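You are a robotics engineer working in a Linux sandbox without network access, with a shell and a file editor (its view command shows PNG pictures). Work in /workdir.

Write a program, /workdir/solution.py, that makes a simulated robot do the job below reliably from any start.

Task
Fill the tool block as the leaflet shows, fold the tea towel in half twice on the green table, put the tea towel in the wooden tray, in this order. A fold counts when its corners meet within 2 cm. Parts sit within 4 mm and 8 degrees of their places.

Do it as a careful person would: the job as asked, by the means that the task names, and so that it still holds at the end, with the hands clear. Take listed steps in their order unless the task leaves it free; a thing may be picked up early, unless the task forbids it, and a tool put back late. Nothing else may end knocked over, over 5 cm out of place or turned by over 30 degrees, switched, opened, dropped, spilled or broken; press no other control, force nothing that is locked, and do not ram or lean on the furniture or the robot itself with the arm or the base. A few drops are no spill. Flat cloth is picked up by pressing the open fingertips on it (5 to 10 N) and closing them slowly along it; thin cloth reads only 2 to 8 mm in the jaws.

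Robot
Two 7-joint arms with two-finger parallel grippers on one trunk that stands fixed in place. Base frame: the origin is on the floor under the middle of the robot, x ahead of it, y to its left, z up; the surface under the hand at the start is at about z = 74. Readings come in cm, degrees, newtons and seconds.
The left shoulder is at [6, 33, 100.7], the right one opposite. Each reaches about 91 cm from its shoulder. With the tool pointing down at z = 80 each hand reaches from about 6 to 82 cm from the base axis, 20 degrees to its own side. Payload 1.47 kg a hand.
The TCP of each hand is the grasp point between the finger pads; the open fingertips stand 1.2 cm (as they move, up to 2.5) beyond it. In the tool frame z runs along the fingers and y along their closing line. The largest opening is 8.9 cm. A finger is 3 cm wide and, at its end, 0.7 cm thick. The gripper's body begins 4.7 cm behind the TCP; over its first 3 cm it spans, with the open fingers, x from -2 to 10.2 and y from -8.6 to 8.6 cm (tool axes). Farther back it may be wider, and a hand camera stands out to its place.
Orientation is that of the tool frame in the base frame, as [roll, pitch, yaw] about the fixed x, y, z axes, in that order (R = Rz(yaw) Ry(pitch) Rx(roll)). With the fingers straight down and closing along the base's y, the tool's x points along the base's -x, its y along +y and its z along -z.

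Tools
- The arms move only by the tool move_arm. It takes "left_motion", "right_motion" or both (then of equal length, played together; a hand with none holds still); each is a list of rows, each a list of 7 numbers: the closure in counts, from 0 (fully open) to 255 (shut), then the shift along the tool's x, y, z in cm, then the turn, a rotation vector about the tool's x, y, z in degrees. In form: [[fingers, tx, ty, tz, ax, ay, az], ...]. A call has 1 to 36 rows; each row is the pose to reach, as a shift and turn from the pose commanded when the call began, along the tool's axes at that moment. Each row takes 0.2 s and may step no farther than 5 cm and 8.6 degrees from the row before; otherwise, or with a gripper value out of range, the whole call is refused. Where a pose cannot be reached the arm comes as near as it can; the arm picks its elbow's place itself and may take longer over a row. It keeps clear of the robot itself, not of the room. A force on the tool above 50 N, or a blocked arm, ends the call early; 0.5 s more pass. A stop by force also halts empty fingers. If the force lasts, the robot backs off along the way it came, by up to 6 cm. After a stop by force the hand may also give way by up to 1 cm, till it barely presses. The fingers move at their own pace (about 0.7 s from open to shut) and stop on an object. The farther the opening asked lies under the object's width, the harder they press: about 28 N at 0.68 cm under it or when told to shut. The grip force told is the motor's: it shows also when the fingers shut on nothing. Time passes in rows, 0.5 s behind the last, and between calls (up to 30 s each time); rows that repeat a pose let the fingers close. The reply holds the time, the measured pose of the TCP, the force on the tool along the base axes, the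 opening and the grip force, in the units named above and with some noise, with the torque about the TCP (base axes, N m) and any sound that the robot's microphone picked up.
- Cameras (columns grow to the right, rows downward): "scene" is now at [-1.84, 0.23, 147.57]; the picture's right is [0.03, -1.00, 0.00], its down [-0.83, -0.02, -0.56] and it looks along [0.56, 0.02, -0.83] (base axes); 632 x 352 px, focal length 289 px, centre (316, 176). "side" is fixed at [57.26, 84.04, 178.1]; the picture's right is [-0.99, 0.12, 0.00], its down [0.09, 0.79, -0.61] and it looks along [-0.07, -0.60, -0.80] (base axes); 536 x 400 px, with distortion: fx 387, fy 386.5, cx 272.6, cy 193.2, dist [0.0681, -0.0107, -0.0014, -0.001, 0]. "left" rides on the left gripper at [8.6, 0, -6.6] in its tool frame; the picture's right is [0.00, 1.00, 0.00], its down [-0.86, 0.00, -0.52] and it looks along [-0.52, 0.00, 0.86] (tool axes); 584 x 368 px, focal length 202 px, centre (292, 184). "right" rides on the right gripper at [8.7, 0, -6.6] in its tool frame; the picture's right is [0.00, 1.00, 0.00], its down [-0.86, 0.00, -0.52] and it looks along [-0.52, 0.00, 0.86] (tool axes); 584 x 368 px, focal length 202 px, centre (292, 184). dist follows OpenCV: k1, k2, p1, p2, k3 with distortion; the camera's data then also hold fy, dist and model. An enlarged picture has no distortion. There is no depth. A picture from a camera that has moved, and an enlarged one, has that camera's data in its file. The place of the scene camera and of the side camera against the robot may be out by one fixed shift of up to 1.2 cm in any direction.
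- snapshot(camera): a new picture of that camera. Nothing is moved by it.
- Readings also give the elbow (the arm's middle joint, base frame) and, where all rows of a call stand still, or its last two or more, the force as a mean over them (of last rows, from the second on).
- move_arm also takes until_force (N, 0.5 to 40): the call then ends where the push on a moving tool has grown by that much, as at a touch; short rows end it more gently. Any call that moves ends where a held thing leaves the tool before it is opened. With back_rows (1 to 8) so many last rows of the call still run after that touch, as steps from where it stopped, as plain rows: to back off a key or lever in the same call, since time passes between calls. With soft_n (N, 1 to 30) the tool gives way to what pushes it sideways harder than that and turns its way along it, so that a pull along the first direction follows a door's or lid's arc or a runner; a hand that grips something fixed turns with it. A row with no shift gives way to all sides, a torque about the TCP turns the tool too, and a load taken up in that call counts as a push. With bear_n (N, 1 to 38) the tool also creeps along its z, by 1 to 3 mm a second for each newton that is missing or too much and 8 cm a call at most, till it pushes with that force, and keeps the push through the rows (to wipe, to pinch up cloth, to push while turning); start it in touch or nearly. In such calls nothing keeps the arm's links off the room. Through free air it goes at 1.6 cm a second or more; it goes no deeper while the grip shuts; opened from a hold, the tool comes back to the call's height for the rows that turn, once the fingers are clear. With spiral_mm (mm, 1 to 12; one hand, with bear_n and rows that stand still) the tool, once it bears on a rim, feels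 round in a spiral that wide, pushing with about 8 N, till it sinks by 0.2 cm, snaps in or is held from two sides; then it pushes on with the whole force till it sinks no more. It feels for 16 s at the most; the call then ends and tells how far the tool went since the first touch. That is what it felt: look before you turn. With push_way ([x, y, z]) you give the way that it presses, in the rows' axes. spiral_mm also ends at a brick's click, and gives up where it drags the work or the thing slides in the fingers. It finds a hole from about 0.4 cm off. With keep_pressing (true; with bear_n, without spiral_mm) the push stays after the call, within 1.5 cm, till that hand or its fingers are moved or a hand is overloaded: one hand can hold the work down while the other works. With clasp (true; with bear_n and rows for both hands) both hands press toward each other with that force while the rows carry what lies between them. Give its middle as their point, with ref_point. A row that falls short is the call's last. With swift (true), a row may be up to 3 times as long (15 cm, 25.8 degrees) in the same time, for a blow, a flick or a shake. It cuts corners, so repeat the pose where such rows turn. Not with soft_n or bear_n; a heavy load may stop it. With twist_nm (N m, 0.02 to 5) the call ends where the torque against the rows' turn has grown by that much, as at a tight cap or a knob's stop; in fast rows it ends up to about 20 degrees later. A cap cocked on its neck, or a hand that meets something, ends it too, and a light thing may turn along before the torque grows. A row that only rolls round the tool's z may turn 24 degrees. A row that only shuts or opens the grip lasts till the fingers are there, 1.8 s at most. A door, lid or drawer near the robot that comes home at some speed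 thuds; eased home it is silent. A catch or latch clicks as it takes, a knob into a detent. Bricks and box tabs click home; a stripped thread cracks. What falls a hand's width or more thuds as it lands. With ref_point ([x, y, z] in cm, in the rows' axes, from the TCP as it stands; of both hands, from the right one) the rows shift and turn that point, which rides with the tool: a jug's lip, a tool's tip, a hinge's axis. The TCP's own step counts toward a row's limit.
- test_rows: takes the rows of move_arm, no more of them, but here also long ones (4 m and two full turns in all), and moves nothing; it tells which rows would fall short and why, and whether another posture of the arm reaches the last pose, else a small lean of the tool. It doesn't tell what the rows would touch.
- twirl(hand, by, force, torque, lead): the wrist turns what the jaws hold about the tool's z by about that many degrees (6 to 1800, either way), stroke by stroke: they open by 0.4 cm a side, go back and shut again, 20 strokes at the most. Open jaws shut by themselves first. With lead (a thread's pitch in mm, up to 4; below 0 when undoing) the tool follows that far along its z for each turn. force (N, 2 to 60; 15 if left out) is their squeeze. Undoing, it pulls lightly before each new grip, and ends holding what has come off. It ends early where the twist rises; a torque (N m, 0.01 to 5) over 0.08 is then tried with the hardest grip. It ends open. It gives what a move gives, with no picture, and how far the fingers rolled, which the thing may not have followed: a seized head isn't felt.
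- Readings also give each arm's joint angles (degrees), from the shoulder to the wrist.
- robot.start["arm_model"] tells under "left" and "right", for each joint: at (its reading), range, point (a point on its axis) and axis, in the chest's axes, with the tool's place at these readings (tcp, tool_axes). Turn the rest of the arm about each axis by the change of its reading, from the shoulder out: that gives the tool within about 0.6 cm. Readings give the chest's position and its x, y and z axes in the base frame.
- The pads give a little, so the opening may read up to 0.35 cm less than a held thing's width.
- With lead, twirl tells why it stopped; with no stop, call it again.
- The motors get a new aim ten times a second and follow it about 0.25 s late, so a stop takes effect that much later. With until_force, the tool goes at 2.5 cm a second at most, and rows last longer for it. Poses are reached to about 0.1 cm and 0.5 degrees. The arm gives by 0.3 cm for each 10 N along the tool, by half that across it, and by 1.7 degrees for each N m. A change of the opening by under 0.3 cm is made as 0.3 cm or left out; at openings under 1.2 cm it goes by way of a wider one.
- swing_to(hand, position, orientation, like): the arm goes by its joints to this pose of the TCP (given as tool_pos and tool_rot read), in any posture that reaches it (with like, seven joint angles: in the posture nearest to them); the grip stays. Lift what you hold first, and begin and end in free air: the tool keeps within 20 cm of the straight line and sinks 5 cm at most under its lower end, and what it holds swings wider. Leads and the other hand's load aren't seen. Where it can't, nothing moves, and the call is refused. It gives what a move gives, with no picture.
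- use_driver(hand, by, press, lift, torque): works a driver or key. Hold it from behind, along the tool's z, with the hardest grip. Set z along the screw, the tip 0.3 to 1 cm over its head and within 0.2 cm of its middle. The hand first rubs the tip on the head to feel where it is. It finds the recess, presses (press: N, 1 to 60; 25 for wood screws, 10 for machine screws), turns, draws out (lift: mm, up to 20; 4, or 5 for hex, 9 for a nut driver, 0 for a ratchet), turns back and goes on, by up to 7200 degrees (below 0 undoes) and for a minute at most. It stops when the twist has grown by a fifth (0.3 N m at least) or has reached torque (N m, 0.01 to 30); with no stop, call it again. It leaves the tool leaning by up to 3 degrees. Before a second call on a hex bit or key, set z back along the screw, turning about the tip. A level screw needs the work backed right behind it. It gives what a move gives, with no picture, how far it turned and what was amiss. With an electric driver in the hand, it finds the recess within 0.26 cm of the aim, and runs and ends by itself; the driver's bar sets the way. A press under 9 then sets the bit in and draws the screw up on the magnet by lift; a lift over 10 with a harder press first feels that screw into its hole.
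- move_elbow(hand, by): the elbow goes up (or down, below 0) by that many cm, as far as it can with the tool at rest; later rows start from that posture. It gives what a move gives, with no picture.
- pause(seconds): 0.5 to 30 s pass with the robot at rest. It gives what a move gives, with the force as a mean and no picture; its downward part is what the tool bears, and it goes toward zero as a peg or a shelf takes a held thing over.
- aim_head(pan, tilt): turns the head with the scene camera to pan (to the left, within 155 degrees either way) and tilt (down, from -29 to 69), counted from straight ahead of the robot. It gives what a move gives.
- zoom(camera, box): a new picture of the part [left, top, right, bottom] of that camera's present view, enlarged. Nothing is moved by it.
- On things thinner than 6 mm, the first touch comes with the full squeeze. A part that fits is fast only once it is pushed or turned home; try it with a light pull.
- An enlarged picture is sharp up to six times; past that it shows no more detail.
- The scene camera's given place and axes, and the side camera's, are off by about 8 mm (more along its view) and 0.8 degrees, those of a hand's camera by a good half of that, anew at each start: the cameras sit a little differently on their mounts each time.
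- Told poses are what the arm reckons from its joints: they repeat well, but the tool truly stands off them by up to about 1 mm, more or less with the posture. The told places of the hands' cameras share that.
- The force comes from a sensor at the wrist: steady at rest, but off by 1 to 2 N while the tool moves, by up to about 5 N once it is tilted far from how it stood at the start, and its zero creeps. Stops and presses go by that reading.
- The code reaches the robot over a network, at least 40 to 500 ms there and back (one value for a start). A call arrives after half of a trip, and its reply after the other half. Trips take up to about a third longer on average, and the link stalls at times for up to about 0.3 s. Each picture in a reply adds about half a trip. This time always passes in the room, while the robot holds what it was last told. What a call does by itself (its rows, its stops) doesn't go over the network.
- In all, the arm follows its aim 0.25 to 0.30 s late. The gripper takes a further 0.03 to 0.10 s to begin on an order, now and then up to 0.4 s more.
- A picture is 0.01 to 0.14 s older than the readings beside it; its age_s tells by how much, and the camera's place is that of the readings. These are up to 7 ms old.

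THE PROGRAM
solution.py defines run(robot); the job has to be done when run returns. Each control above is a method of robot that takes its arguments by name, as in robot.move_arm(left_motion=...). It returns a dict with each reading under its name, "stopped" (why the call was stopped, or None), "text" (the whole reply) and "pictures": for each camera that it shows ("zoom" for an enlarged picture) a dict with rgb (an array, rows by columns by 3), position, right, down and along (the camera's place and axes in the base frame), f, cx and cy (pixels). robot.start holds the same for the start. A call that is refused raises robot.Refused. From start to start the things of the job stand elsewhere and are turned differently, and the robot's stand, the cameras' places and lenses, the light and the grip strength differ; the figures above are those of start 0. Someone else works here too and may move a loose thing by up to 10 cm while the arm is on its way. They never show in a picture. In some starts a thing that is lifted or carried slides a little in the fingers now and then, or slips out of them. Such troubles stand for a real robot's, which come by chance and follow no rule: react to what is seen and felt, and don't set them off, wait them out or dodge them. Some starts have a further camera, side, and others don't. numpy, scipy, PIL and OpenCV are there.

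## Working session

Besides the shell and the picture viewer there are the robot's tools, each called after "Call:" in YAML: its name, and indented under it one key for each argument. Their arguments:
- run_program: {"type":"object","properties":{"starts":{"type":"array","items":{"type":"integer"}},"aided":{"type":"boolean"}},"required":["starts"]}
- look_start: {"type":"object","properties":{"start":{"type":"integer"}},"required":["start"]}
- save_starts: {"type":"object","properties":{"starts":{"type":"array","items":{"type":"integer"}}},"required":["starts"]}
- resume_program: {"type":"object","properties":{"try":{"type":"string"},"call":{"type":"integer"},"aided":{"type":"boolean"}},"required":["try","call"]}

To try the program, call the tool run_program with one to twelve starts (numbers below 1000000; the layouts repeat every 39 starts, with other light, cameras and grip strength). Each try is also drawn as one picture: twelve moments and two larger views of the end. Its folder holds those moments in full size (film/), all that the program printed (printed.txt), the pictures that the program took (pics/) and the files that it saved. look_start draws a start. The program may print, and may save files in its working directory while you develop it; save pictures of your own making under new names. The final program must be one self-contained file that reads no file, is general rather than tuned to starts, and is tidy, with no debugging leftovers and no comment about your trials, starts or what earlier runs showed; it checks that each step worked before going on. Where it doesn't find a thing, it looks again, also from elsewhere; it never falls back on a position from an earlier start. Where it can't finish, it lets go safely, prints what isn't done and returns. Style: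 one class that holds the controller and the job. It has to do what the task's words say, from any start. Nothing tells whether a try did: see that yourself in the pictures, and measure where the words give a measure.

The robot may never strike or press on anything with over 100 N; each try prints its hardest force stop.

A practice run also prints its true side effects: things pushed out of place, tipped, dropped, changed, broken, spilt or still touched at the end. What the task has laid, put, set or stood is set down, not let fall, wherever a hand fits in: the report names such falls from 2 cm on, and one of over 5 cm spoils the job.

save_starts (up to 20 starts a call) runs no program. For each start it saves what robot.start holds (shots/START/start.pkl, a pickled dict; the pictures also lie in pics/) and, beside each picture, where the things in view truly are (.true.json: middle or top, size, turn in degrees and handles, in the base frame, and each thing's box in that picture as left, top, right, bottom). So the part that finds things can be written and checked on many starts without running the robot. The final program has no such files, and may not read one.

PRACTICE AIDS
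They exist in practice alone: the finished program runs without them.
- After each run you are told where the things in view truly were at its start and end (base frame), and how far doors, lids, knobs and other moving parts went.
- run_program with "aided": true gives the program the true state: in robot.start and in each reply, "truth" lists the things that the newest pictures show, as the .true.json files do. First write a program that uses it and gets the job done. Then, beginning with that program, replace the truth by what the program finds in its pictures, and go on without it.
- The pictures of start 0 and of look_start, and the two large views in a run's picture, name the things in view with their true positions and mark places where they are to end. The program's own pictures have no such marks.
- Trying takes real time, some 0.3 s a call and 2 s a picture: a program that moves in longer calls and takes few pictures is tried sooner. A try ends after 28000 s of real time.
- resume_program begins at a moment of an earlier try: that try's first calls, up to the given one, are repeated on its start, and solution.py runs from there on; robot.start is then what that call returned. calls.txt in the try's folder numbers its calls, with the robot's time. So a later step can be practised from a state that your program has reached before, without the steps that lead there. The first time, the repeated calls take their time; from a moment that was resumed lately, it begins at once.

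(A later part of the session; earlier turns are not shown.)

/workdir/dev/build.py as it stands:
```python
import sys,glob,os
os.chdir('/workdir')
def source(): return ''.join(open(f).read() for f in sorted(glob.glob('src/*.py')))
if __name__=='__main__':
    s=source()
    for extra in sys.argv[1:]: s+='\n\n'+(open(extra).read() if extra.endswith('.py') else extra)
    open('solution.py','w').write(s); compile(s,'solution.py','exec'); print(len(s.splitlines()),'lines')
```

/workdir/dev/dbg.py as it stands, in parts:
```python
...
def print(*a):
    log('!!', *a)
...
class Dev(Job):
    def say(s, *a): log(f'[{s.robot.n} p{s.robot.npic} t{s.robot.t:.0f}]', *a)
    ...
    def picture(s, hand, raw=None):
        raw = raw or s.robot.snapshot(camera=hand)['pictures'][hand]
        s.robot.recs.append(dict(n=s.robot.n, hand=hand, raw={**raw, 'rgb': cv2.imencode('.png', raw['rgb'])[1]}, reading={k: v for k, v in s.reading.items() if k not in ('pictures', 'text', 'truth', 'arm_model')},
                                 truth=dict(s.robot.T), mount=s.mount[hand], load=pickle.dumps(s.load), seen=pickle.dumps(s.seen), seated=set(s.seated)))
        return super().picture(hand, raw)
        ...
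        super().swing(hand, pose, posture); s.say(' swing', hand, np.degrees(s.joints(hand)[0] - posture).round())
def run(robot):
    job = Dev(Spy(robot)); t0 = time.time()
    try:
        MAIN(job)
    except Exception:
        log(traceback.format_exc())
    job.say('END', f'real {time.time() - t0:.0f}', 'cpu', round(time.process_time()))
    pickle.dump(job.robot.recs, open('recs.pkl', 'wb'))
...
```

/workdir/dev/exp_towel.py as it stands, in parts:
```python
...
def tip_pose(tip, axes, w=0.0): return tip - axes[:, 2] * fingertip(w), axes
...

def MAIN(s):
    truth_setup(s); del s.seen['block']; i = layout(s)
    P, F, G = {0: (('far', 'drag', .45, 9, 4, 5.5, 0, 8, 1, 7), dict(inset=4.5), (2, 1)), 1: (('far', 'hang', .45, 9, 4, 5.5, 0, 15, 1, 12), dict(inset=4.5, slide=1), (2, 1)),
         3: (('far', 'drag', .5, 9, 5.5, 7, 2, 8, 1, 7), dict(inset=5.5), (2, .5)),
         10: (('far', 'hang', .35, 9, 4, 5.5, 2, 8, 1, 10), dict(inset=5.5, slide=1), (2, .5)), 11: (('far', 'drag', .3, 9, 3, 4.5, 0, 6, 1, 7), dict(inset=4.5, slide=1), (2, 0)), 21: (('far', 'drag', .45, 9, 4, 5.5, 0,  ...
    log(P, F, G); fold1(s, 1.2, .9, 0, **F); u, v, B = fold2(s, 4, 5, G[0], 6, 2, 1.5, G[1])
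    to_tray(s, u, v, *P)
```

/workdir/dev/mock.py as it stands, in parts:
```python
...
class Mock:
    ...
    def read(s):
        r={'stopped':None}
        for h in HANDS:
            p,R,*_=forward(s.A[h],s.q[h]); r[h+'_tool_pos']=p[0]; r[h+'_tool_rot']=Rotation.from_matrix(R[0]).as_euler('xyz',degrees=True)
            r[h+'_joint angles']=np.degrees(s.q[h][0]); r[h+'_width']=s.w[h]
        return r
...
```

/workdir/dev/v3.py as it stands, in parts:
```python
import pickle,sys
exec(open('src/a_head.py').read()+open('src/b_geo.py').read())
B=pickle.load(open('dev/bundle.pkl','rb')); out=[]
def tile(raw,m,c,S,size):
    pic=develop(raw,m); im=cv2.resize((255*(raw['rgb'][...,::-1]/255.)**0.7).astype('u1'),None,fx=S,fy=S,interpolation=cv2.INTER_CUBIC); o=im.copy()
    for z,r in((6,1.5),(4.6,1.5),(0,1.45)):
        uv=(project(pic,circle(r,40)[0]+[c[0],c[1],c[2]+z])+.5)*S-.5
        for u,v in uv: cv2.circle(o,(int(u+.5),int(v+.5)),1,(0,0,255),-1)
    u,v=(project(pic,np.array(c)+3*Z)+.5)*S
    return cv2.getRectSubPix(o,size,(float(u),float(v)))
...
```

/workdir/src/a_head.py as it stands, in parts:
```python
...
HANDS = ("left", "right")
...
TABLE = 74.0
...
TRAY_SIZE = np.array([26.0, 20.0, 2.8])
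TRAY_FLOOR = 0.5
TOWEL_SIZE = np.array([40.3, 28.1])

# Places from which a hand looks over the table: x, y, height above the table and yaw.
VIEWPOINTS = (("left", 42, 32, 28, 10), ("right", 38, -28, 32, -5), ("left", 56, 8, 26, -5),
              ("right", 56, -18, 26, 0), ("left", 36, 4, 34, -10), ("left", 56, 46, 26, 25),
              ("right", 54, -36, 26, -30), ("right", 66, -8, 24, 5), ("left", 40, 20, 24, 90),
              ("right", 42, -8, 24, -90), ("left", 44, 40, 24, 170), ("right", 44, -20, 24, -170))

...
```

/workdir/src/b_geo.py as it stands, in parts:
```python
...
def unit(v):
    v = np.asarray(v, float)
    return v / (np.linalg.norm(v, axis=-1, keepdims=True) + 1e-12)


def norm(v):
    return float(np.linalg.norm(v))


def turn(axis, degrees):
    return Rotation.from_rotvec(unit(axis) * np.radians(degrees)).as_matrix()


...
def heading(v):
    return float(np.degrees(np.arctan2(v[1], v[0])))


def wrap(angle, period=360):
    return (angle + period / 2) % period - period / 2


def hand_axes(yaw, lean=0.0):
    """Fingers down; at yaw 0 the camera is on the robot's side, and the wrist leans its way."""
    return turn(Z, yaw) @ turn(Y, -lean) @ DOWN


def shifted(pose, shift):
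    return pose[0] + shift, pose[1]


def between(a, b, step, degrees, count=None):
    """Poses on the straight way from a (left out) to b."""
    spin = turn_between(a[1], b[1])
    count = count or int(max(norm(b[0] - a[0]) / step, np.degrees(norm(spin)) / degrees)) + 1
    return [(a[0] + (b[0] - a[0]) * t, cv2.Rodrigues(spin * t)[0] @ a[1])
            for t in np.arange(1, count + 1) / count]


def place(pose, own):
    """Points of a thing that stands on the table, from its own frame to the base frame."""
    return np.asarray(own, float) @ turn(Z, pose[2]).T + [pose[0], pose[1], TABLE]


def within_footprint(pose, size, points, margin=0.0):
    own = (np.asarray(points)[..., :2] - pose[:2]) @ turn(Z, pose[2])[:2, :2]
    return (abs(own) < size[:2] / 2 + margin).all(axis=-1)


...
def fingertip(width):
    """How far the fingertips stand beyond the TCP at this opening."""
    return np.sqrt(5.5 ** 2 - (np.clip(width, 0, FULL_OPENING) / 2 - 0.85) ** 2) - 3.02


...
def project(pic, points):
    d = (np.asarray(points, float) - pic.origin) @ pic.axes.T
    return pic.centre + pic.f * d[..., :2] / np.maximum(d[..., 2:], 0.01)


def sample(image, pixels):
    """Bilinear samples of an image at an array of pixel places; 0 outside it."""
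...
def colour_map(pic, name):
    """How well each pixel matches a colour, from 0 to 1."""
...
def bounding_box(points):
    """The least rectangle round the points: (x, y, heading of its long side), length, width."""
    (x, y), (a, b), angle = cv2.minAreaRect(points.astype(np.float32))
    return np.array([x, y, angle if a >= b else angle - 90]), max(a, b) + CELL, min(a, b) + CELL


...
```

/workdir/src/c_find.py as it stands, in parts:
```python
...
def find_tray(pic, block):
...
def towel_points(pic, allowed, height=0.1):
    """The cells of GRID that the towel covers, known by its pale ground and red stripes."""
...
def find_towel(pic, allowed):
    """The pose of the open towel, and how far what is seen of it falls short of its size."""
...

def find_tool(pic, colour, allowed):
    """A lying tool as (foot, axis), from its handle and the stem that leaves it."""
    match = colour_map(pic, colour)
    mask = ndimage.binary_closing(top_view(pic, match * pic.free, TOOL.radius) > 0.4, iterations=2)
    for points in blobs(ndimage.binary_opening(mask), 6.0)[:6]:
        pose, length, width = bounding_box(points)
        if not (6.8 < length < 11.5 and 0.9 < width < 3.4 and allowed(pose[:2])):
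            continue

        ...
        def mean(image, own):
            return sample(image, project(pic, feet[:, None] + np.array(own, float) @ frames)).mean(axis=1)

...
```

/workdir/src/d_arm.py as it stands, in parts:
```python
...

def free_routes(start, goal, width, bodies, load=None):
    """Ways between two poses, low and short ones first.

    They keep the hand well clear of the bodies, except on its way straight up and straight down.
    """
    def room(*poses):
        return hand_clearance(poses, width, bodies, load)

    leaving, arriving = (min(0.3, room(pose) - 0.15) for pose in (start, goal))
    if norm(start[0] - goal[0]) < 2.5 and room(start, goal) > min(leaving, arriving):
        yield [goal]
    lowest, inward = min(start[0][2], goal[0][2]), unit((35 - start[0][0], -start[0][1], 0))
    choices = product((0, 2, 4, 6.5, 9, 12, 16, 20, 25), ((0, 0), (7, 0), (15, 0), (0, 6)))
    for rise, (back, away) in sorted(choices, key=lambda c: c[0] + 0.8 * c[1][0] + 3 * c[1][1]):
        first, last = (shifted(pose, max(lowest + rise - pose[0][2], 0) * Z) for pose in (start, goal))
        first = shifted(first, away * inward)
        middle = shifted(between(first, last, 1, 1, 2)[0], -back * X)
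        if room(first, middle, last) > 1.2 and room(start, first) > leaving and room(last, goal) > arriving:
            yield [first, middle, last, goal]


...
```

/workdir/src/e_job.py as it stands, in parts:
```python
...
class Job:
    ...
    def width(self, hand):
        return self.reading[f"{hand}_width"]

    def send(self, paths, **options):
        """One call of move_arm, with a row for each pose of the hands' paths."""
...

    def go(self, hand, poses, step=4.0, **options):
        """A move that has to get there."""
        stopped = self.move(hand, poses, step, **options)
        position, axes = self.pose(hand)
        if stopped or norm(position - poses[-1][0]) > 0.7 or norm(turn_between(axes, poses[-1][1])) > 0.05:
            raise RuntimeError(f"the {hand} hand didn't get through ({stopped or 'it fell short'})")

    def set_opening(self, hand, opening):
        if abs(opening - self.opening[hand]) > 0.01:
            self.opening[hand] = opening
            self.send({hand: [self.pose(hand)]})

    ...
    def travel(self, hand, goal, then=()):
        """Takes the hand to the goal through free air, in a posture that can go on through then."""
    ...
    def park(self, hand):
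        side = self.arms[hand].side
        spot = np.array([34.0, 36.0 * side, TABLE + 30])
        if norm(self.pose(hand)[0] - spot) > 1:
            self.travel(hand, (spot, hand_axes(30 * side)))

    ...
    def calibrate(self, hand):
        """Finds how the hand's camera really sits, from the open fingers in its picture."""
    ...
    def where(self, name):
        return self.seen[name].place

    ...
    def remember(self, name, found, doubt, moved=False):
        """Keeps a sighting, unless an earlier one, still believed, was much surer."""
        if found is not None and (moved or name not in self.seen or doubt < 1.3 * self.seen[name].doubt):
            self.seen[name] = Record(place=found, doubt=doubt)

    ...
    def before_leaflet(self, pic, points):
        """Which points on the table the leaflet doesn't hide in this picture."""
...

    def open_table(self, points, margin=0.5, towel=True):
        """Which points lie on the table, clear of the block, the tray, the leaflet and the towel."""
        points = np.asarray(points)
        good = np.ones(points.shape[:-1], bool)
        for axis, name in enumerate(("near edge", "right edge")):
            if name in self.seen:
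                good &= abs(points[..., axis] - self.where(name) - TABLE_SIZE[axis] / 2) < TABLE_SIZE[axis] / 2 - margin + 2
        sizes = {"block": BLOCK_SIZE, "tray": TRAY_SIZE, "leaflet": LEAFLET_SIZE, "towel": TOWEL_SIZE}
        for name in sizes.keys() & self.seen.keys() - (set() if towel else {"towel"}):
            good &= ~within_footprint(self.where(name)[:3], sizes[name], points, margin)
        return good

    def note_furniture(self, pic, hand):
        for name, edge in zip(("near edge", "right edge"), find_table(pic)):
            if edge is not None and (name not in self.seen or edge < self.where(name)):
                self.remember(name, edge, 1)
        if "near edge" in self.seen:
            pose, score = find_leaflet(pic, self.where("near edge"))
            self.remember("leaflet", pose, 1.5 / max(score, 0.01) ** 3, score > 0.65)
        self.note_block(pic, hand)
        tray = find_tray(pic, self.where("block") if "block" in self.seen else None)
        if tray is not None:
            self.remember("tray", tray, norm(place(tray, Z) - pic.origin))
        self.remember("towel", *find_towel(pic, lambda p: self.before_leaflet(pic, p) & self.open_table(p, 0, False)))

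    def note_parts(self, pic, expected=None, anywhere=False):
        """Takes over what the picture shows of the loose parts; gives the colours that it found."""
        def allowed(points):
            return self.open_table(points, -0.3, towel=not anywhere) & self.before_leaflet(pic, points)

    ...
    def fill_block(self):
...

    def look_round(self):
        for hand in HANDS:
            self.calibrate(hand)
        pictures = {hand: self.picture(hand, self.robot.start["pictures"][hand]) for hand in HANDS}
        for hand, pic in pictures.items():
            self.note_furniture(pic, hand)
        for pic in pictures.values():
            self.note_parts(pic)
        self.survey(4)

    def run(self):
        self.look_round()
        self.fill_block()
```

```bash
cd /workdir && python - <<'E'
import re
s=open('src/a_head.py').read()
s=s.replace('''TOWEL_SIZE = np.array([40.3, 28.1])
''','''TOWEL_SIZE = np.array([40.3, 28.1])
FOLDED_SIZES = np.array([TOWEL_SIZE, (40.3, 14.4), (20.3, 14.6)])

# Cloth is pinched by an edge. The inner fingertip pins it, so far in (bite), while the outer one
# comes along the table and turns the edge up.
PINCH = Record(bite=4.0, opening=5.5, press=7.0, layer=0.115, inset=6.0, slack=0.9)
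''')
open('src/a_head.py','w').write(s)

s=open('src/c_find.py').read()
s=s.replace('''def find_tool(''','''def towel_corners(pic, allowed, height):
    """The corners of the towel's outline (near right, far right, far left, near left), if all of it shows."""
    points = towel_points(pic, allowed, height)
    if points is None:
        return None
    pose = bounding_box(points)[0]
    pose[2] = wrap(pose[2], 90)
    own = (points - pose[:2]) @ turn(Z, pose[2])[:2, :2]
    half, corners = abs(own).max(axis=0), []
    for signs in ((-1, -1), (1, -1), (1, 1), (-1, 1)):
        out = own * signs
        corner = half
        for _ in range(3):
            beside = [abs(out[:, 1 - k] - corner[1 - k] + 2.2) < 0.6 for k in range(2)]
            if not all(map(np.any, beside)):
                return None
            corner = np.array([out[beside[k], k].max() for k in range(2)])
        corners.append(np.r_[corner * signs, 0])
    corners = place(pose, corners)
    return corners if (sample(pic.free, project(pic, outline_of(corners, 0.8))) > 0.99).mean() > 0.93 else None


def outline_of(corners, grow):
    """Points along the sides of a level quadrangle that is grown by so much."""
    grown = corners + grow * sum(unit(corners - np.roll(corners, k, axis=0)) for k in (-1, 1))
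    return np.concatenate([np.linspace(a, b, 20, endpoint=False) for a, b in zip(grown, np.roll(grown, -1, axis=0))])


def towel_lies_at(pic, corners, height):
    """Whether what the picture shows of the towel's edges agrees with these corners."""
    cloth = colour_map(pic, "paper") + colour_map(pic, "stripe")
    inner, outer = (project(pic, outline_of(corners + height * Z, grow)) for grow in (-1.6, 1.6))
    shown = (sample(pic.free, inner) > 0.99) & (sample(pic.free, outer) > 0.99)
    green = colour_map(pic, "green")
    wrong = (sample(green, inner) > 0.5) & (sample(cloth, inner) < 0.5) | (sample(cloth, outer) > 0.5) & (sample(green, outer) < 0.5)
    return (wrong & shown).sum() <= 0.15 * shown.sum()


def folds_of(corners):
    """How often a towel with this outline is folded; None if its corners don't meet."""
    sides = np.linalg.norm(corners - np.roll(corners, -1, axis=0), axis=1)
    misses = abs(sides - np.tile(FOLDED_SIZES[:, ::-1], 2)).max(axis=1)
    return int(misses.argmin()) if misses.min() < 2.2 else None


def find_tool(''')
open('src/c_find.py','w').write(s)

s=open('src/d_arm.py').read()
s=s.replace('''def free_routes(''','''def tip_pose(tip, axes, opening=0.0):
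    """The hand's pose that has the middle between its fingertips at this place."""
    return tip - axes[:, 2] * fingertip(opening), axes


def pinch_pose(edge, opening, step):
    """The hand's pose at an edge of the cloth, with its inner fingertip so much higher than the outer."""
    gap = max(opening, 1.2)
    tilt = np.clip(np.arcsin(step / (gap + 0.7)), 0, 0.14)
    tip = edge.spot - edge.inward * gap / 2 + Z * (gap / 2 + 0.7) * np.sin(tilt)
    return tip_pose(tip, turn(np.cross(edge.inward, Z), np.degrees(tilt)) @ edge.axes, gap)


def cloth_edge(side, point, inward):
    """An edge for the arm of this side to pinch: the inner fingertip's spot, and the hand's axes."""
    return Record(spot=point + PINCH.bite * inward, inward=inward, axes=hand_axes(heading(inward) - 90 * side))


def fold_way(start, end, height, drop, axes):
    """The arch on which pinched cloth is laid over from start to end, both on the table."""
    arch = ((0.05, 3), (0.25, 0.75 * height), (0.5, height), (0.72, 0.8 * height), (0.92, drop + 2), (1, drop))
    return [tip_pose(start + (end - start) * share + up * Z, axes) for share, up in arch]


def tray_way(edge, depth, tray):
    """The way on which the folded towel is drawn by its far edge round and into the tray."""
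    middle, onward = place(tray, (0, 0, 0)), turn(Z, wrap(tray[2], 180)) @ -Y
    spin = wrap(heading(onward) - heading(-edge.inward))
    guides = np.array([edge.spot, edge.spot - 9 * edge.inward, middle - 26 * onward, middle - 12 * onward])
    way = []
    for t in np.linspace(0, 1, 10):
        point = np.array([(1 - t) ** 3, 3 * t * (1 - t) ** 2, 3 * t ** 2 * (1 - t), t ** 3]) @ guides
        way.append(tip_pose(point + Z * min(2.5 + 9 * t, 6), turn(Z, t * spin) @ edge.axes))
    end = middle + onward * (depth / 2 - PINCH.bite)
    return way + [tip_pose(point, way[-1][1]) for point in (end - 8 * onward + 6 * Z, end - 2 * onward + 4.5 * Z, end + 2.5 * Z)]


def free_routes(''')
open('src/d_arm.py','w').write(s)

s=open('src/e_job.py').read()
s=s.replace('''    def go(self, hand''','''    def glide(self, ways, step, **options):
        """Takes the hands through their poses together without a halt; gives the reason if it was stopped."""
        paths = {hand: [self.pose(hand)] for hand in ways}
        for poses in zip(*ways.values()):
            count = max(len(between(paths[hand][-1], pose, step, 6.5)) for hand, pose in zip(ways, poses))
            for hand, pose in zip(ways, poses):
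                paths[hand] += between(paths[hand][-1], pose, step, 6.5, count)
        for first in range(1, max(map(len, paths.values())), 35):
            rows = {hand: path[first:first + 35] for hand, path in paths.items()}
            if self.send({hand: path + path[-1:] for hand, path in rows.items()}, **options):
                return self.reading["stopped"]
        return None

    def go(self, hand''')
s=s.replace("spot = np.array([34.0, 36.0 * side, TABLE + 30])","spot = np.array([34.0, 48.0 if side > 0 else -36.0, TABLE + 30])")
s=s.replace('''    def look_round(self):''','''    # ------------------------------------------------------------------------------------ the towel

    def look_at_towel(self):
        """The corners of the towel, seen from above it; the tray is noted on the way."""
        self.park("left")
        self.set_opening("right", 0.0)
        for shift in ((0, 0, 0), (0, 0, 5), (-4, -10, 8), (6, 10, 8)):
            x, y = self.where("towel")[:2]
            spot = np.array([max(x - 4, 33), np.clip(y, -30, 10), TABLE + 27]) + shift
            self.travel("right", (spot, hand_axes(0)))
            pic = self.picture("right")
            self.note_tray(pic)

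            def allowed(points):
                return self.open_table(points, 0, ("block", "leaflet")) & self.before_leaflet(pic, points)

            self.remember("towel", *find_towel(pic, allowed), moved=True)
            corners = towel_corners(pic, allowed, 0.3)
            if corners is not None:
                return corners
        raise RuntimeError("the towel isn't in sight")

    def load_share(self, hand, edge, rest):
        """How the fingertips share the press: from -1 (all on the outer one) to 1 (all on the inner)."""
        force, torque = self.wrench(hand) - rest
        torque = 100 * torque - np.cross(self.pose(hand)[1][:, 2] * fingertip(PINCH.opening), force)
        return np.clip(torque @ np.cross(edge.inward, Z) / (max(force[2], 3) * PINCH.opening / 2), -1, 1)

    def wrench(self, hand):
        return np.array([self.reading[f"{hand}_ft_force"], self.reading[f"{hand}_ft_torque"]])

    def pinch(self, edges, onward, corners, layers):
        """Pinches all layers of the towel at an edge for each hand, in postures that can go onward."""
        steps = dict.fromkeys(edges, PINCH.layer * layers)
        for hand, edge in edges.items():
            down = pinch_pose(edge, PINCH.opening, steps[hand])
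            self.opening[hand] = PINCH.opening
            self.travel(hand, shifted(down, 8 * Z), [down, *onward[hand]])
        if not towel_lies_at(self.picture("right"), corners, 0.3):
            raise RuntimeError("the towel isn't where it was seen")
        rest, sunk = {hand: self.wrench(hand) for hand in edges}, {}
        for tries_left in (2, 1, 0):
            down = {hand: pinch_pose(edge, PINCH.opening, steps[hand]) for hand, edge in edges.items()}
            self.glide({hand: [shifted(pose, 0.5 * Z)] for hand, pose in down.items()}, 2.0)
            self.send({hand: [self.pose(hand)] * 7 for hand in edges}, bear_n=PINCH.press)
            sunk = {hand: self.pose(hand)[0] - pose[0] for hand, pose in down.items()}
            faults = {hand: self.load_share(hand, edge, rest[hand]) + 0.35 for hand, edge in edges.items()}
            if not tries_left or max(map(abs, faults.values())) < 0.45:
                break
            steps = {hand: steps[hand] + 0.2 * faults[hand] for hand in edges}
        if max(abs(shift[2]) for shift in sunk.values()) > 0.7:
            raise RuntimeError("the fingertips don't rest on the towel")
        openings = np.r_[np.linspace(PINCH.opening, 0, 15)[1:], 0, 0]
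        self.opening.update(dict.fromkeys(edges, openings))
        if self.send({hand: [shifted(pinch_pose(edge, opening, steps[hand]), sunk[hand]) for opening in openings]
                      for hand, edge in edges.items()}, bear_n=PINCH.press):
            self.send({hand: [self.pose(hand)] * 3 for hand in edges})
        if min(map(self.width, edges)) < 0.1:
            raise RuntimeError("the fingers took no cloth")

    def draw(self, ways, step=1.5):
        """Moves the pinched towel, which has to stay in the fingers."""
        stopped = self.glide(ways, step)
        if stopped or min(map(self.width, ways)) < 0.1:
            raise RuntimeError(f"the towel didn't come along ({stopped or 'the fingers are empty'})")

    def release_cloth(self, hands, stroke=None):
        """Opens the fingers slowly, strokes the turned-up edge flat if asked to, and lifts the hands."""
        self.opening.update(dict.fromkeys(hands, np.linspace(1.5, 4.2, 5)))
        self.send({hand: [self.pose(hand)] * 5 for hand in hands})
        if stroke is not None:
            low = {hand: shifted(self.pose(hand), stroke[2] * Z) for hand in hands}
            self.glide({hand: [shifted(pose, share * stroke * (1, 1, 0)) for share in (0.07, 1)] for hand, pose in low.items()}, 0.7)
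        self.glide({hand: [shifted(self.pose(hand), max(TABLE + 18 - self.pose(hand)[0][2], 1) * Z)] for hand in hands}, 3.0)

    def fold_lengthwise(self, corners):
        """Both hands draw the towel a little off the table's edge and lay its far edge on the near one."""
        near_right, far_right, far_left, near_left = corners
        leftward = unit(far_left + near_left - far_right - near_right)
        inward, half = np.cross(Z, leftward), TOWEL_SIZE / 2
        middle = (far_left + far_right) / 2 + inward * half[1]
        near = min(near_left[0], near_right[0])
        pull = max(2.0, 30 - near, self.where("near edge") + 3.5 - near)
        edges, ways = {}, {}
        for hand in HANDS:
            side = self.arms[hand].side
            line = middle + side * leftward * (half[0] - PINCH.inset)
            edge = edges[hand] = cloth_edge(side, line - inward * half[1], inward)
            start = edge.spot - inward * (pull + 0.5)
            end = line + inward * (half[1] - PINCH.bite - pull + PINCH.slack) - 0.5 * leftward
            ways[hand] = [tip_pose(start + 0.8 * Z, edge.axes), *fold_way(start, end, 10, 1.2, edge.axes)]
        self.pinch(edges, {hand: [*way, shifted(way[-1], 7 * inward)] for hand, way in ways.items()}, corners, 1)
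        self.draw({hand: way[:1] for hand, way in ways.items()}, 1.0)
        self.draw({hand: way[1:] for hand, way in ways.items()})
        self.release_cloth(HANDS, 7 * inward - 0.3 * Z)
        self.remember("towel", np.r_[(middle + inward * (half[1] / 2 - pull))[:2], heading(leftward)], 1, True)

    def fold_across(self, corners):
        """The right hand lays the left end of the once folded towel on its right end."""
        near_right, far_right, far_left, near_left = corners
        inward = unit(near_right - near_left)
        aside = np.cross(Z, inward) * PINCH.inset
        edge = cloth_edge(-1, near_left + aside, inward)
        way = fold_way(edge.spot - 0.5 * inward, near_right + aside - PINCH.bite * inward, 15, 2.0, edge.axes)
        self.pinch({"right": edge}, {"right": [*way, shifted(way[-1], 7 * inward)]}, corners, 2)
        self.draw({"right": way})
        self.release_cloth(["right"], 7 * inward - 0.5 * Z)
        self.remember("towel", np.r_[(corners.mean(axis=0) + 10 * inward)[:2], heading(inward)], 1, True)

    def lay_in_tray(self, corners):
        """The right hand draws the folded towel by its closed far edge into the tray."""
        near_right, far_right, far_left, near_left = corners
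        inward = np.cross(Z, unit(far_left - far_right))
        point = far_right + 0.47 * (far_left - far_right)
        edge = cloth_edge(-1, point, inward)
        way = tray_way(edge, ((near_left + near_right) / 2 - point) @ inward, self.where("tray"))
        self.pinch({"right": edge}, {"right": way}, corners, 4)
        self.draw({"right": way})
        self.release_cloth(["right"])
        self.remember("towel", self.where("tray"), 1, True)

    def put_towel_away(self):
        """Folds the towel twice and lays it in the tray, choosing each step by how the towel lies."""
        for _ in range(9):
            try:
                corners = self.look_at_towel()
                folds = folds_of(corners)
                if folds is None:
                    raise RuntimeError("the towel lies askew")
                if folds == 2 and within_footprint(self.where("tray"), TRAY_SIZE, corners).all():
                    return
                (self.fold_lengthwise, self.fold_across, self.lay_in_tray)[folds](corners)
            except (RuntimeError, self.robot.Refused) as trouble:
                print(f"Trying again: {trouble}.")
                self.release_cloth([hand for hand in HANDS if self.pose(hand)[0][2] < TABLE + 20] or ["right"])
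        raise RuntimeError("the towel isn't folded and in the tray")

    def look_round(self):''')
s=s.replace('''    def open_table(self, points, margin=0.5, towel=True):
        """Which points lie on the table, clear of the block, the tray, the leaflet and the towel."""''','''    def open_table(self, points, margin=0.5, things=("block", "tray", "leaflet", "towel")):
        """Which points lie on the table, clear of these things."""''')
s=s.replace('''sizes.keys() & self.seen.keys() - (set() if towel else {"towel"}):''','''self.seen.keys() & things:''')
s=s.replace('''        tray = find_tray(pic, self.where("block") if "block" in self.seen else None)
        if tray is not None:
            self.remember("tray", tray, norm(place(tray, Z) - pic.origin))
        self.remember("towel", *find_towel(pic, lambda p: self.before_leaflet(pic, p) & self.open_table(p, 0, False)))
''','''        self.note_tray(pic)
        self.remember("towel", *find_towel(pic, lambda points: self.before_leaflet(pic, points)
                                           & self.open_table(points, 0, ("block", "leaflet"))))

    def note_tray(self, pic):
        tray = find_tray(pic, self.where("block") if "block" in self.seen else None)
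        if tray is not None:
            moved = "tray" in self.seen and norm((tray - self.where("tray"))[:2]) > 2
            self.remember("tray", tray, norm(place(tray, Z) - pic.origin), moved)
''')
s=s.replace("self.open_table(points, -0.3, towel=not anywhere)",'self.open_table(points, -0.3, things)').replace('''        def allowed(points):
            return self.open_table(points, -0.3''','''        things = ["block", "tray", "leaflet"] + ([] if anywhere else ["towel"])

        def allowed(points):
            return self.open_table(points, -0.3''')
s=s.replace("        self.fill_block()\n","        self.fill_block()\n        self.put_towel_away()\n")
open('src/e_job.py','w').write(s)

s=open('dev/dbg.py').read()
s=s.replace("def run(robot):",'''    def tc(s): return np.array(s.robot.T['tea towel']['own_corners']) if 'tea towel' in s.robot.T else None
    def look_at_towel(s):
        c = super().look_at_towel(); t = s.tc(); n = folds_of(c)
        msg = f'towel folds {n} sides {np.linalg.norm(c - np.roll(c, -1, axis=0), axis=1).round(1)}'
        if t is not None:
            if n == 0: msg += f' err {(c - t)[:, :2].ravel().round(1)}'
            elif n == 1: msg += f' err {(c - t)[[0, 3], :2].ravel().round(1)} miss {t[1] - t[0]} {t[2] - t[3]}'
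            else: msg += f' miss {t[1] - t[0]} {t[2] - t[0]} {t[3] - t[0]} MAX {max(norm(a - b) for a in t for b in t):.2f}'
            W = s.robot.T['wooden tray_top']
            if n == 2: msg += f" tray err {wrap(s.where('tray') - [*W['top'][:2], W['yaw'] + 90], 180).round(1)} off {((s.robot.T['tea towel']['centre'] - np.array(W['top'])) @ turn(Z, W['yaw'] + 90))[:2].round(1)}"
        s.say(msg); return c
    def load_share(s, hand, edge, rest):
        r = super().load_share(hand, edge, rest); s.shares = getattr(s, 'shares', []) + [round(float(r), 2)]; return r
    def pinch(s, edges, *a):
        s.shares = []
        try: super().pinch(edges, *a)
        finally: s.say(' pinch', s.shares, [s.width(h) for h in edges])
    def draw(s, ways, step=1.5):
        t = s.tc(); super().draw(ways, step)
        if t is not None and len(ways['right']) == 1: s.say(' drawn', (s.tc() - t)[[0, 3], :2].ravel(), f"{s.pose('right')[0][0] - s.p0:.1f}")
    def fold_lengthwise(s, c): s.p0 = c[1][0] - 4.6; super().fold_lengthwise(c)
def run(robot):''')
open('dev/dbg.py','w').write(s)
open('dev/exp_t2.py','w').write('''
def MAIN(s):
    for h in HANDS: s.calibrate(h)
    for h in HANDS: s.note_furniture(s.picture(h, s.robot.start['pictures'][h]), h)
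    t = s.robot.T; tb = t['green table_top']['top']; B = t['tool block']; W = t['wooden tray_top']
    s.remember('near edge', tb[0] - 39, 1); s.remember('right edge', tb[1] - 59, 1); s.remember('block', np.array([*B['centre'][:2], B['yaw'], 0]), 1)
    if 'tray' not in s.seen: s.remember('tray', np.array([*W['top'][:2], W['yaw'] + 90]), 100)
    if 'towel' not in s.seen: s.remember('towel', np.array([*t['tea towel']['centre'][:2], 90]), 100)
    s.put_towel_away()
''')
E
python dev/build.py dev/dbg.py dev/exp_t2.py
```

```text
1766 lines
```

Call:
run_program:
  starts: [0,3,4,11,31,36]
  aided: true

```text
start 0: the program ran to its end; ended at 108 s after 67 calls; force stops 0; side effects: none; picture: runs/020_start0/film.png
truly, at the start (base frame, cm): tool block middle [59.5, 33.7, 76.0], turned 89.0 degrees; little spade middle [41.1, 30.8, 74.7], turned -174.0 degrees; little rake middle [29.5, 25.2, 74.7], turned -180.0 degrees; little tamper middle [45.3, 33.1, 74.7], turned -180.0 degrees; little brush middle [35.3, 31.6, 74.7], turned 179.0 degrees; little dibber middle [50.7, 32.6, 74.7], turned 167.0 degrees; gravel vial middle [66.4, 6.8, 77.0], turned 146.0 degrees; sand vial middle [83.0, -2.7, 77.0], turned 166.0 degrees; charcoal vial middle [67.6, -9.2, 77.0], turned -148.0 degrees; chalk vial middle [84.6, 5.7, 77.0], turned 20.0 degrees; bark vial middle [64.5, 16.8, 77.0], turned -86.0 degrees; tea towel middle [42.8, -4.6, 74.1], its own corners [[28.8, -25.6, 74.1], [56.9, -24.7, 74.1], [56.2, 15.5, 74.1], [28.1, 14.7, 74.1]], 100% lying open; green table top [66.5, 0.0, 74.0], turned 90.0 degrees; wooden tray top [58.4, -40.9, 74.5], turned 70.0 degrees; wooden tray middle [58.4, -40.9, 75.4], turned -110.0 degrees
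truly, at the end (base frame, cm): tool block middle [59.5, 33.7, 76.0], turned 89.0 degrees; little spade middle [41.1, 30.8, 74.7], turned -174.0 degrees; little rake middle [29.5, 25.2, 74.7], turned -180.0 degrees; little tamper middle [45.3, 33.1, 74.7], turned -180.0 degrees; little brush middle [35.3, 31.6, 74.7], turned 179.0 degrees; little dibber middle [50.7, 32.6, 74.7], turned 167.0 degrees; gravel vial middle [66.4, 6.8, 77.0], turned 146.0 degrees; sand vial middle [83.0, -2.7, 77.0], turned 166.0 degrees; charcoal vial middle [67.6, -9.2, 77.0], turned -148.0 degrees; chalk vial middle [84.6, 5.7, 77.0], turned 20.0 degrees; bark vial middle [64.5, 16.8, 77.0], turned -86.0 degrees; tea towel middle [42.8, -4.6, 74.1], its own corners [[28.8, -25.6, 74.1], [56.9, -24.7, 74.1], [56.2, 15.5, 74.1], [28.1, 14.7, 74.1]], 100% lying open; green table top [66.5, 0.0, 74.0], turned 90.0 degrees; wooden tray top [58.4, -40.9, 74.5], turned 70.0 degrees

start 3: the program ran to its end; ended at 97 s after 67 calls; force stops 0; side effects: none; picture: runs/020_start3/film.png
truly, at the start (base frame, cm): tool block middle [58.9, 38.8, 76.0], turned 89.0 degrees; little spade middle [39.8, 30.2, 74.7], turned 179.0 degrees; little rake middle [29.9, 28.4, 74.7], turned 175.0 degrees; little tamper middle [44.9, 25.0, 74.7], turned 173.0 degrees; little brush middle [35.4, 26.5, 74.7], turned -177.0 degrees; little dibber middle [50.7, 29.0, 74.7], turned -172.0 degrees; gravel vial middle [62.2, 1.9, 77.0], turned -78.0 degrees; sand vial middle [67.8, -1.5, 77.0], turned -147.0 degrees; charcoal vial middle [82.6, -4.1, 77.0], turned -131.0 degrees; chalk vial middle [67.8, 6.8, 77.0], turned 26.0 degrees; bark vial middle [77.4, -16.6, 77.0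], turned 26.0 degrees; tea towel middle [45.1, -10.2, 74.1], its own corners [[30.1, -30.5, 74.1], [58.3, -30.9, 74.1], [59.4, 9.3, 74.1], [31.3, 9.7, 74.1]], 100% lying open; green table top [66.5, -5.0, 74.0], turned 90.0 degrees; wooden tray top [57.0, -43.2, 74.5], turned 79.0 degrees
truly, at the end (base frame, cm): tool block middle [58.9, 38.8, 76.0], turned 89.0 degrees; little spade middle [39.8, 30.2, 74.7], turned 179.0 degrees; little rake middle [29.9, 28.4, 74.7], turned 175.0 degrees; little tamper middle [44.9, 25.0, 74.7], turned 173.0 degrees; little brush middle [35.4, 26.5, 74.7], turned -177.0 degrees; little dibber middle [50.7, 29.0, 74.7], turned -172.0 degrees; gravel vial middle [62.2, 1.9, 77.0], turned -78.0 degrees; sand vial middle [67.8, -1.5, 77.0], turned -147.0 degrees; charcoal vial middle [82.6, -4.1, 77.0], turned -131.0 degrees; chalk vial middle [67.8, 6.8, 77.0], turned 26.0 degrees; bark vial middle [77.4, -16.6, 77.0], turned 26.0 degrees; tea towel middle [45.1, -10.2, 74.1], its own corners [[30.1, -30.5, 74.1], [58.3, -30.9, 74.1], [59.4, 9.3, 74.1], [31.3, 9.7, 74.1]], 100% lying open; green table top [66.5, -5.0, 74.0], turned 90.0 degrees; wooden tray top [57.0, -43.2, 74.5], turned 79.0 degrees; folded yellow t-shirt middle [51.5, 71.8, 77.1], turned -89.0 degrees; folded yellow t-shirt middle [51.8, 72.2, 75.0], turned -91.0 degrees

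start 4: the program ran to its end; ended at 113 s after 65 calls; force stops 0; side effects: none; picture: runs/020_start4/film.png
truly, at the start (base frame, cm): tool block middle [54.5, 37.8, 76.0], turned 87.0 degrees; little spade middle [34.8, 27.3, 74.7], turned -178.0 degrees; little rake middle [26.6, 23.7, 74.7], turned 172.0 degrees; little tamper middle [40.1, 21.5, 74.7], turned -173.0 degrees; little brush middle [31.1, 26.4, 74.7], turned -180.0 degrees; little dibber middle [45.2, 22.4, 74.7], turned -173.0 degrees; gravel vial middle [67.9, 1.4, 77.0], turned -177.0 degrees; sand vial middle [57.4, -9.7, 77.0], turned -55.0 degrees; charcoal vial middle [62.7, -11.6, 77.0], turned -173.0 degrees; chalk vial middle [59.9, 7.2, 77.0], turned 33.0 degrees; bark vial middle [61.5, -2.4, 77.0], turned -97.0 degrees; tea towel middle [37.3, -9.1, 74.1], its own corners [[23.1, -30.0, 74.1], [51.3, -29.3, 74.1], [50.8, 10.9, 74.1], [22.7, 10.3, 74.1]], 100% lying open; green table top [61.5, -5.0, 74.0], turned 90.0 degrees; wooden tray top [39.9, -47.5, 74.5], turned 107.0 degrees; tool block leaflet middle [76.2, 30.0, 87.3], turned -85.0 degrees; wooden tray middle [39.9, -47.5, 75.4], turned -73.0 degrees
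truly, at the end (base frame, cm): tool block middle [54.5, 37.8, 76.0], turned 87.0 degrees; little spade middle [34.8, 27.3, 74.7], turned -178.0 degrees; little rake middle [26.6, 23.7, 74.7], turned 172.0 degrees; little tamper middle [40.1, 21.5, 74.7], turned -173.0 degrees; little brush middle [31.1, 26.4, 74.7], turned -180.0 degrees; little dibber middle [45.2, 22.4, 74.7], turned -173.0 degrees; gravel vial middle [67.9, 1.4, 77.0], turned -177.0 degrees; sand vial middle [57.4, -9.7, 77.0], turned -55.0 degrees; charcoal vial middle [62.7, -11.6, 77.0], turned -173.0 degrees; chalk vial middle [59.9, 7.2, 77.0], turned 33.0 degrees; bark vial middle [61.5, -2.4, 77.0], turned -97.0 degrees; tea towel middle [37.3, -9.1, 74.1], its own corners [[23.1, -30.0, 74.1], [51.3, -29.3, 74.1], [50.8, 10.9, 74.1], [22.7, 10.3, 74.1]], 100% lying open; green table top [61.5, -5.0, 74.0], turned 90.0 degrees; wooden tray top [39.9, -47.5, 74.5], turned 107.0 degrees; folded yellow t-shirt middle [46.5, 71.8, 77.1], turned -89.0 degrees; folded yellow t-shirt middle [46.8, 72.2, 75.0], turned -91.0 degrees

start 11: the program ran to its end; ended at 118 s after 67 calls; force stops 0; side effects: none; picture: runs/020_start11/film.png
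truly, at the start (base frame, cm): tool block middle [61.7, 39.0, 76.0], turned 101.0 degrees; little spade middle [40.5, 30.6, 74.7], turned -180.0 degrees; little rake middle [30.1, 37.2, 74.7], turned -176.0 degrees; little tamper middle [44.3, 29.8, 74.7], turned -177.0 degrees; little brush middle [35.9, 29.7, 74.7], turned -179.0 degrees; little dibber middle [51.8, 31.9, 74.7], turned -177.0 degrees; gravel vial middle [64.1, 1.5, 77.0], turned -94.0 degrees; sand vial middle [65.2, -19.1, 77.0], turned -141.0 degrees; charcoal vial middle [79.8, -10.1, 77.0], turned -64.0 degrees; chalk vial middle [69.9, -1.9, 77.0], turned -22.0 degrees; bark vial middle [67.7, 16.5, 77.0], turned -131.0 degrees; tea towel middle [44.1, -1.5, 74.1], its own corners [[29.5, -22.1, 74.1], [57.6, -22.0, 74.1], [58.1, 18.2, 74.1], [29.9, 18.2, 74.1]], 100% lying open; green table top [66.5, 0.0, 74.0], turned 90.0 degrees; wooden tray top [45.1, -39.1, 74.5], turned 111.0 degrees; tool block leaflet middle [81.5, 31.7, 87.3], turned -90.0 degrees; wooden tray middle [45.1, -39.1, 75.4], turned -69.0 degrees
truly, at the end (base frame, cm): tool block middle [61.7, 39.0, 76.0], turned 101.0 degrees; little spade middle [40.5, 30.6, 74.7], turned -180.0 degrees; little rake middle [30.1, 37.2, 74.7], turned -176.0 degrees; little tamper middle [44.3, 29.8, 74.7], turned -177.0 degrees; little brush middle [35.9, 29.7, 74.7], turned -179.0 degrees; little dibber middle [51.8, 31.9, 74.7], turned -177.0 degrees; gravel vial middle [64.1, 1.5, 77.0], turned -94.0 degrees; sand vial middle [65.2, -19.1, 77.0], turned -141.0 degrees; charcoal vial middle [79.8, -10.1, 77.0], turned -64.0 degrees; chalk vial middle [69.9, -1.9, 77.0], turned -22.0 degrees; bark vial middle [67.7, 16.5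, 77.0], turned -131.0 degrees; tea towel middle [44.1, -1.5, 74.1], its own corners [[29.5, -22.1, 74.1], [57.6, -22.0, 74.1], [58.1, 18.2, 74.1], [29.9, 18.2, 74.1]], 100% lying open; green table top [66.5, 0.0, 74.0], turned 90.0 degrees; wooden tray top [45.1, -39.1, 74.5], turned 111.0 degrees

start 31: the program ran to its end; ended at 107 s after 67 calls; force stops 0; side effects: none; picture: runs/020_start31/film.png
truly, at the start (base frame, cm): tool block middle [56.7, 27.6, 76.0], turned -86.0 degrees; little spade middle [36.3, 23.6, 74.7], turned -178.0 degrees; little rake middle [25.8, 26.4, 74.7], turned 170.0 degrees; little tamper middle [41.8, 18.1, 74.7], turned 173.0 degrees; little brush middle [31.5, 24.3, 74.7], turned 175.0 degrees; little dibber middle [46.9, 26.0, 74.7], turned 179.0 degrees; gravel vial middle [61.7, -0.4, 77.0], turned -83.0 degrees; sand vial middle [56.6, -10.2, 77.0], turned 167.0 degrees; charcoal vial middle [57.9, -15.8, 77.0], turned 168.0 degrees; chalk vial middle [75.0, -10.1, 77.0], turned -41.0 degrees; bark vial middle [67.8, -5.2, 77.0], turned -10.0 degrees; tea towel middle [38.1, -13.9, 74.1], its own corners [[24.5, -35.2, 74.1], [52.5, -33.8, 74.1], [51.1, 6.5, 74.1], [23.0, 5.1, 74.1]], 100% lying open; green table top [61.5, -10.0, 74.0], turned 90.0 degrees; wooden tray top [49.6, -47.1, 74.5], turned 90.0 degrees; tool block leaflet middle [77.8, 25.1, 87.3], turned -98.0 degrees
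truly, at the end (base frame, cm): tool block middle [56.7, 27.6, 76.0], turned -86.0 degrees; little spade middle [36.3, 23.6, 74.7], turned -178.0 degrees; little rake middle [25.8, 26.4, 74.7], turned 170.0 degrees; little tamper middle [41.8, 18.1, 74.7], turned 173.0 degrees; little brush middle [31.5, 24.3, 74.7], turned 175.0 degrees; little dibber middle [46.9, 26.0, 74.7], turned 179.0 degrees; gravel vial middle [61.7, -0.4, 77.0], turned -83.0 degrees; sand vial middle [56.6, -10.2, 77.0], turned 167.0 degrees; charcoal vial middle [57.9, -15.8, 77.0], turned 168.0 degrees; chalk vial middle [75.0, -10.1, 77.0], turned -41.0 degrees; bark vial middle [67.8, -5.2, 77.0], turned -10.0 degrees; tea towel middle [38.1, -13.9, 74.1], its own corners [[24.5, -35.2, 74.1], [52.5, -33.8, 74.1], [51.1, 6.5, 74.1], [23.0, 5.1, 74.1]], 100% lying open; green table top [61.5, -10.0, 74.0], turned 90.0 degrees; wooden tray top [49.6, -47.1, 74.5], turned 90.0 degrees; folded yellow t-shirt middle [46.5, 66.8, 77.1], turned -89.0 degrees; folded yellow t-shirt middle [46.8, 67.2, 75.0], turned -91.0 degrees

start 36: the program ran to its end; ended at 94 s after 65 calls; force stops 0; side effects: none; picture: runs/020_start36/film.png
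truly, at the start (base frame, cm): tool block middle [59.3, 41.0, 76.0], turned -93.0 degrees; little spade middle [40.5, 35.2, 74.7], turned 179.0 degrees; little rake middle [30.0, 37.6, 74.7], turned 175.0 degrees; little tamper middle [44.8, 39.0, 74.7], turned -180.0 degrees; little brush middle [35.8, 35.1, 74.7], turned 177.0 degrees; little dibber middle [50.0, 42.7, 74.7], turned -175.0 degrees; gravel vial middle [73.9, -8.9, 77.0], turned 11.0 degrees; sand vial middle [62.5, 14.4, 77.0], turned -50.0 degrees; charcoal vial middle [70.4, 5.9, 77.0], turned 170.0 degrees; chalk vial middle [70.3, -1.1, 77.0], turned 3.0 degrees; bark vial middle [69.8, 18.7, 77.0], turned 55.0 degrees; tea towel middle [44.9, 4.0, 74.1], its own corners [[29.9, -16.4, 74.1], [58.1, -16.7, 74.1], [59.2, 23.5, 74.1], [31.0, 23.9, 74.1]], 100% lying open; green table top [66.5, 5.0, 74.0], turned 90.0 degrees; wooden tray top [49.5, -38.3, 74.5], turned 74.0 degrees; wooden tray middle [49.5, -38.3, 75.4], turned -106.0 degrees
truly, at the end (base frame, cm): tool block middle [59.3, 41.0, 76.0], turned -93.0 degrees; little spade middle [40.5, 35.2, 74.7], turned 179.0 degrees; little rake middle [30.0, 37.6, 74.7], turned 175.0 degrees; little tamper middle [44.8, 39.0, 74.7], turned -180.0 degrees; little brush middle [35.8, 35.1, 74.7], turned 177.0 degrees; little dibber middle [50.0, 42.7, 74.7], turned -175.0 degrees; gravel vial middle [73.9, -8.9, 77.0], turned 11.0 degrees; sand vial middle [62.5, 14.4, 77.0], turned -50.0 degrees; charcoal vial middle [70.4, 5.9, 77.0], turned 170.0 degrees; chalk vial middle [70.3, -1.1, 77.0], turned 3.0 degrees; bark vial middle [69.8, 18.7, 77.0], turned 55.0 degrees; tea towel middle [44.9, 4.0, 74.1], its own corners [[29.9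, -16.4, 74.1], [58.1, -16.7, 74.1], [59.2, 23.5, 74.1], [31.0, 23.9, 74.1]], 100% lying open; green table top [66.5, 5.0, 74.0], turned 90.0 degrees; wooden tray top [49.5, -38.3, 74.5], turned 74.0 degrees
```

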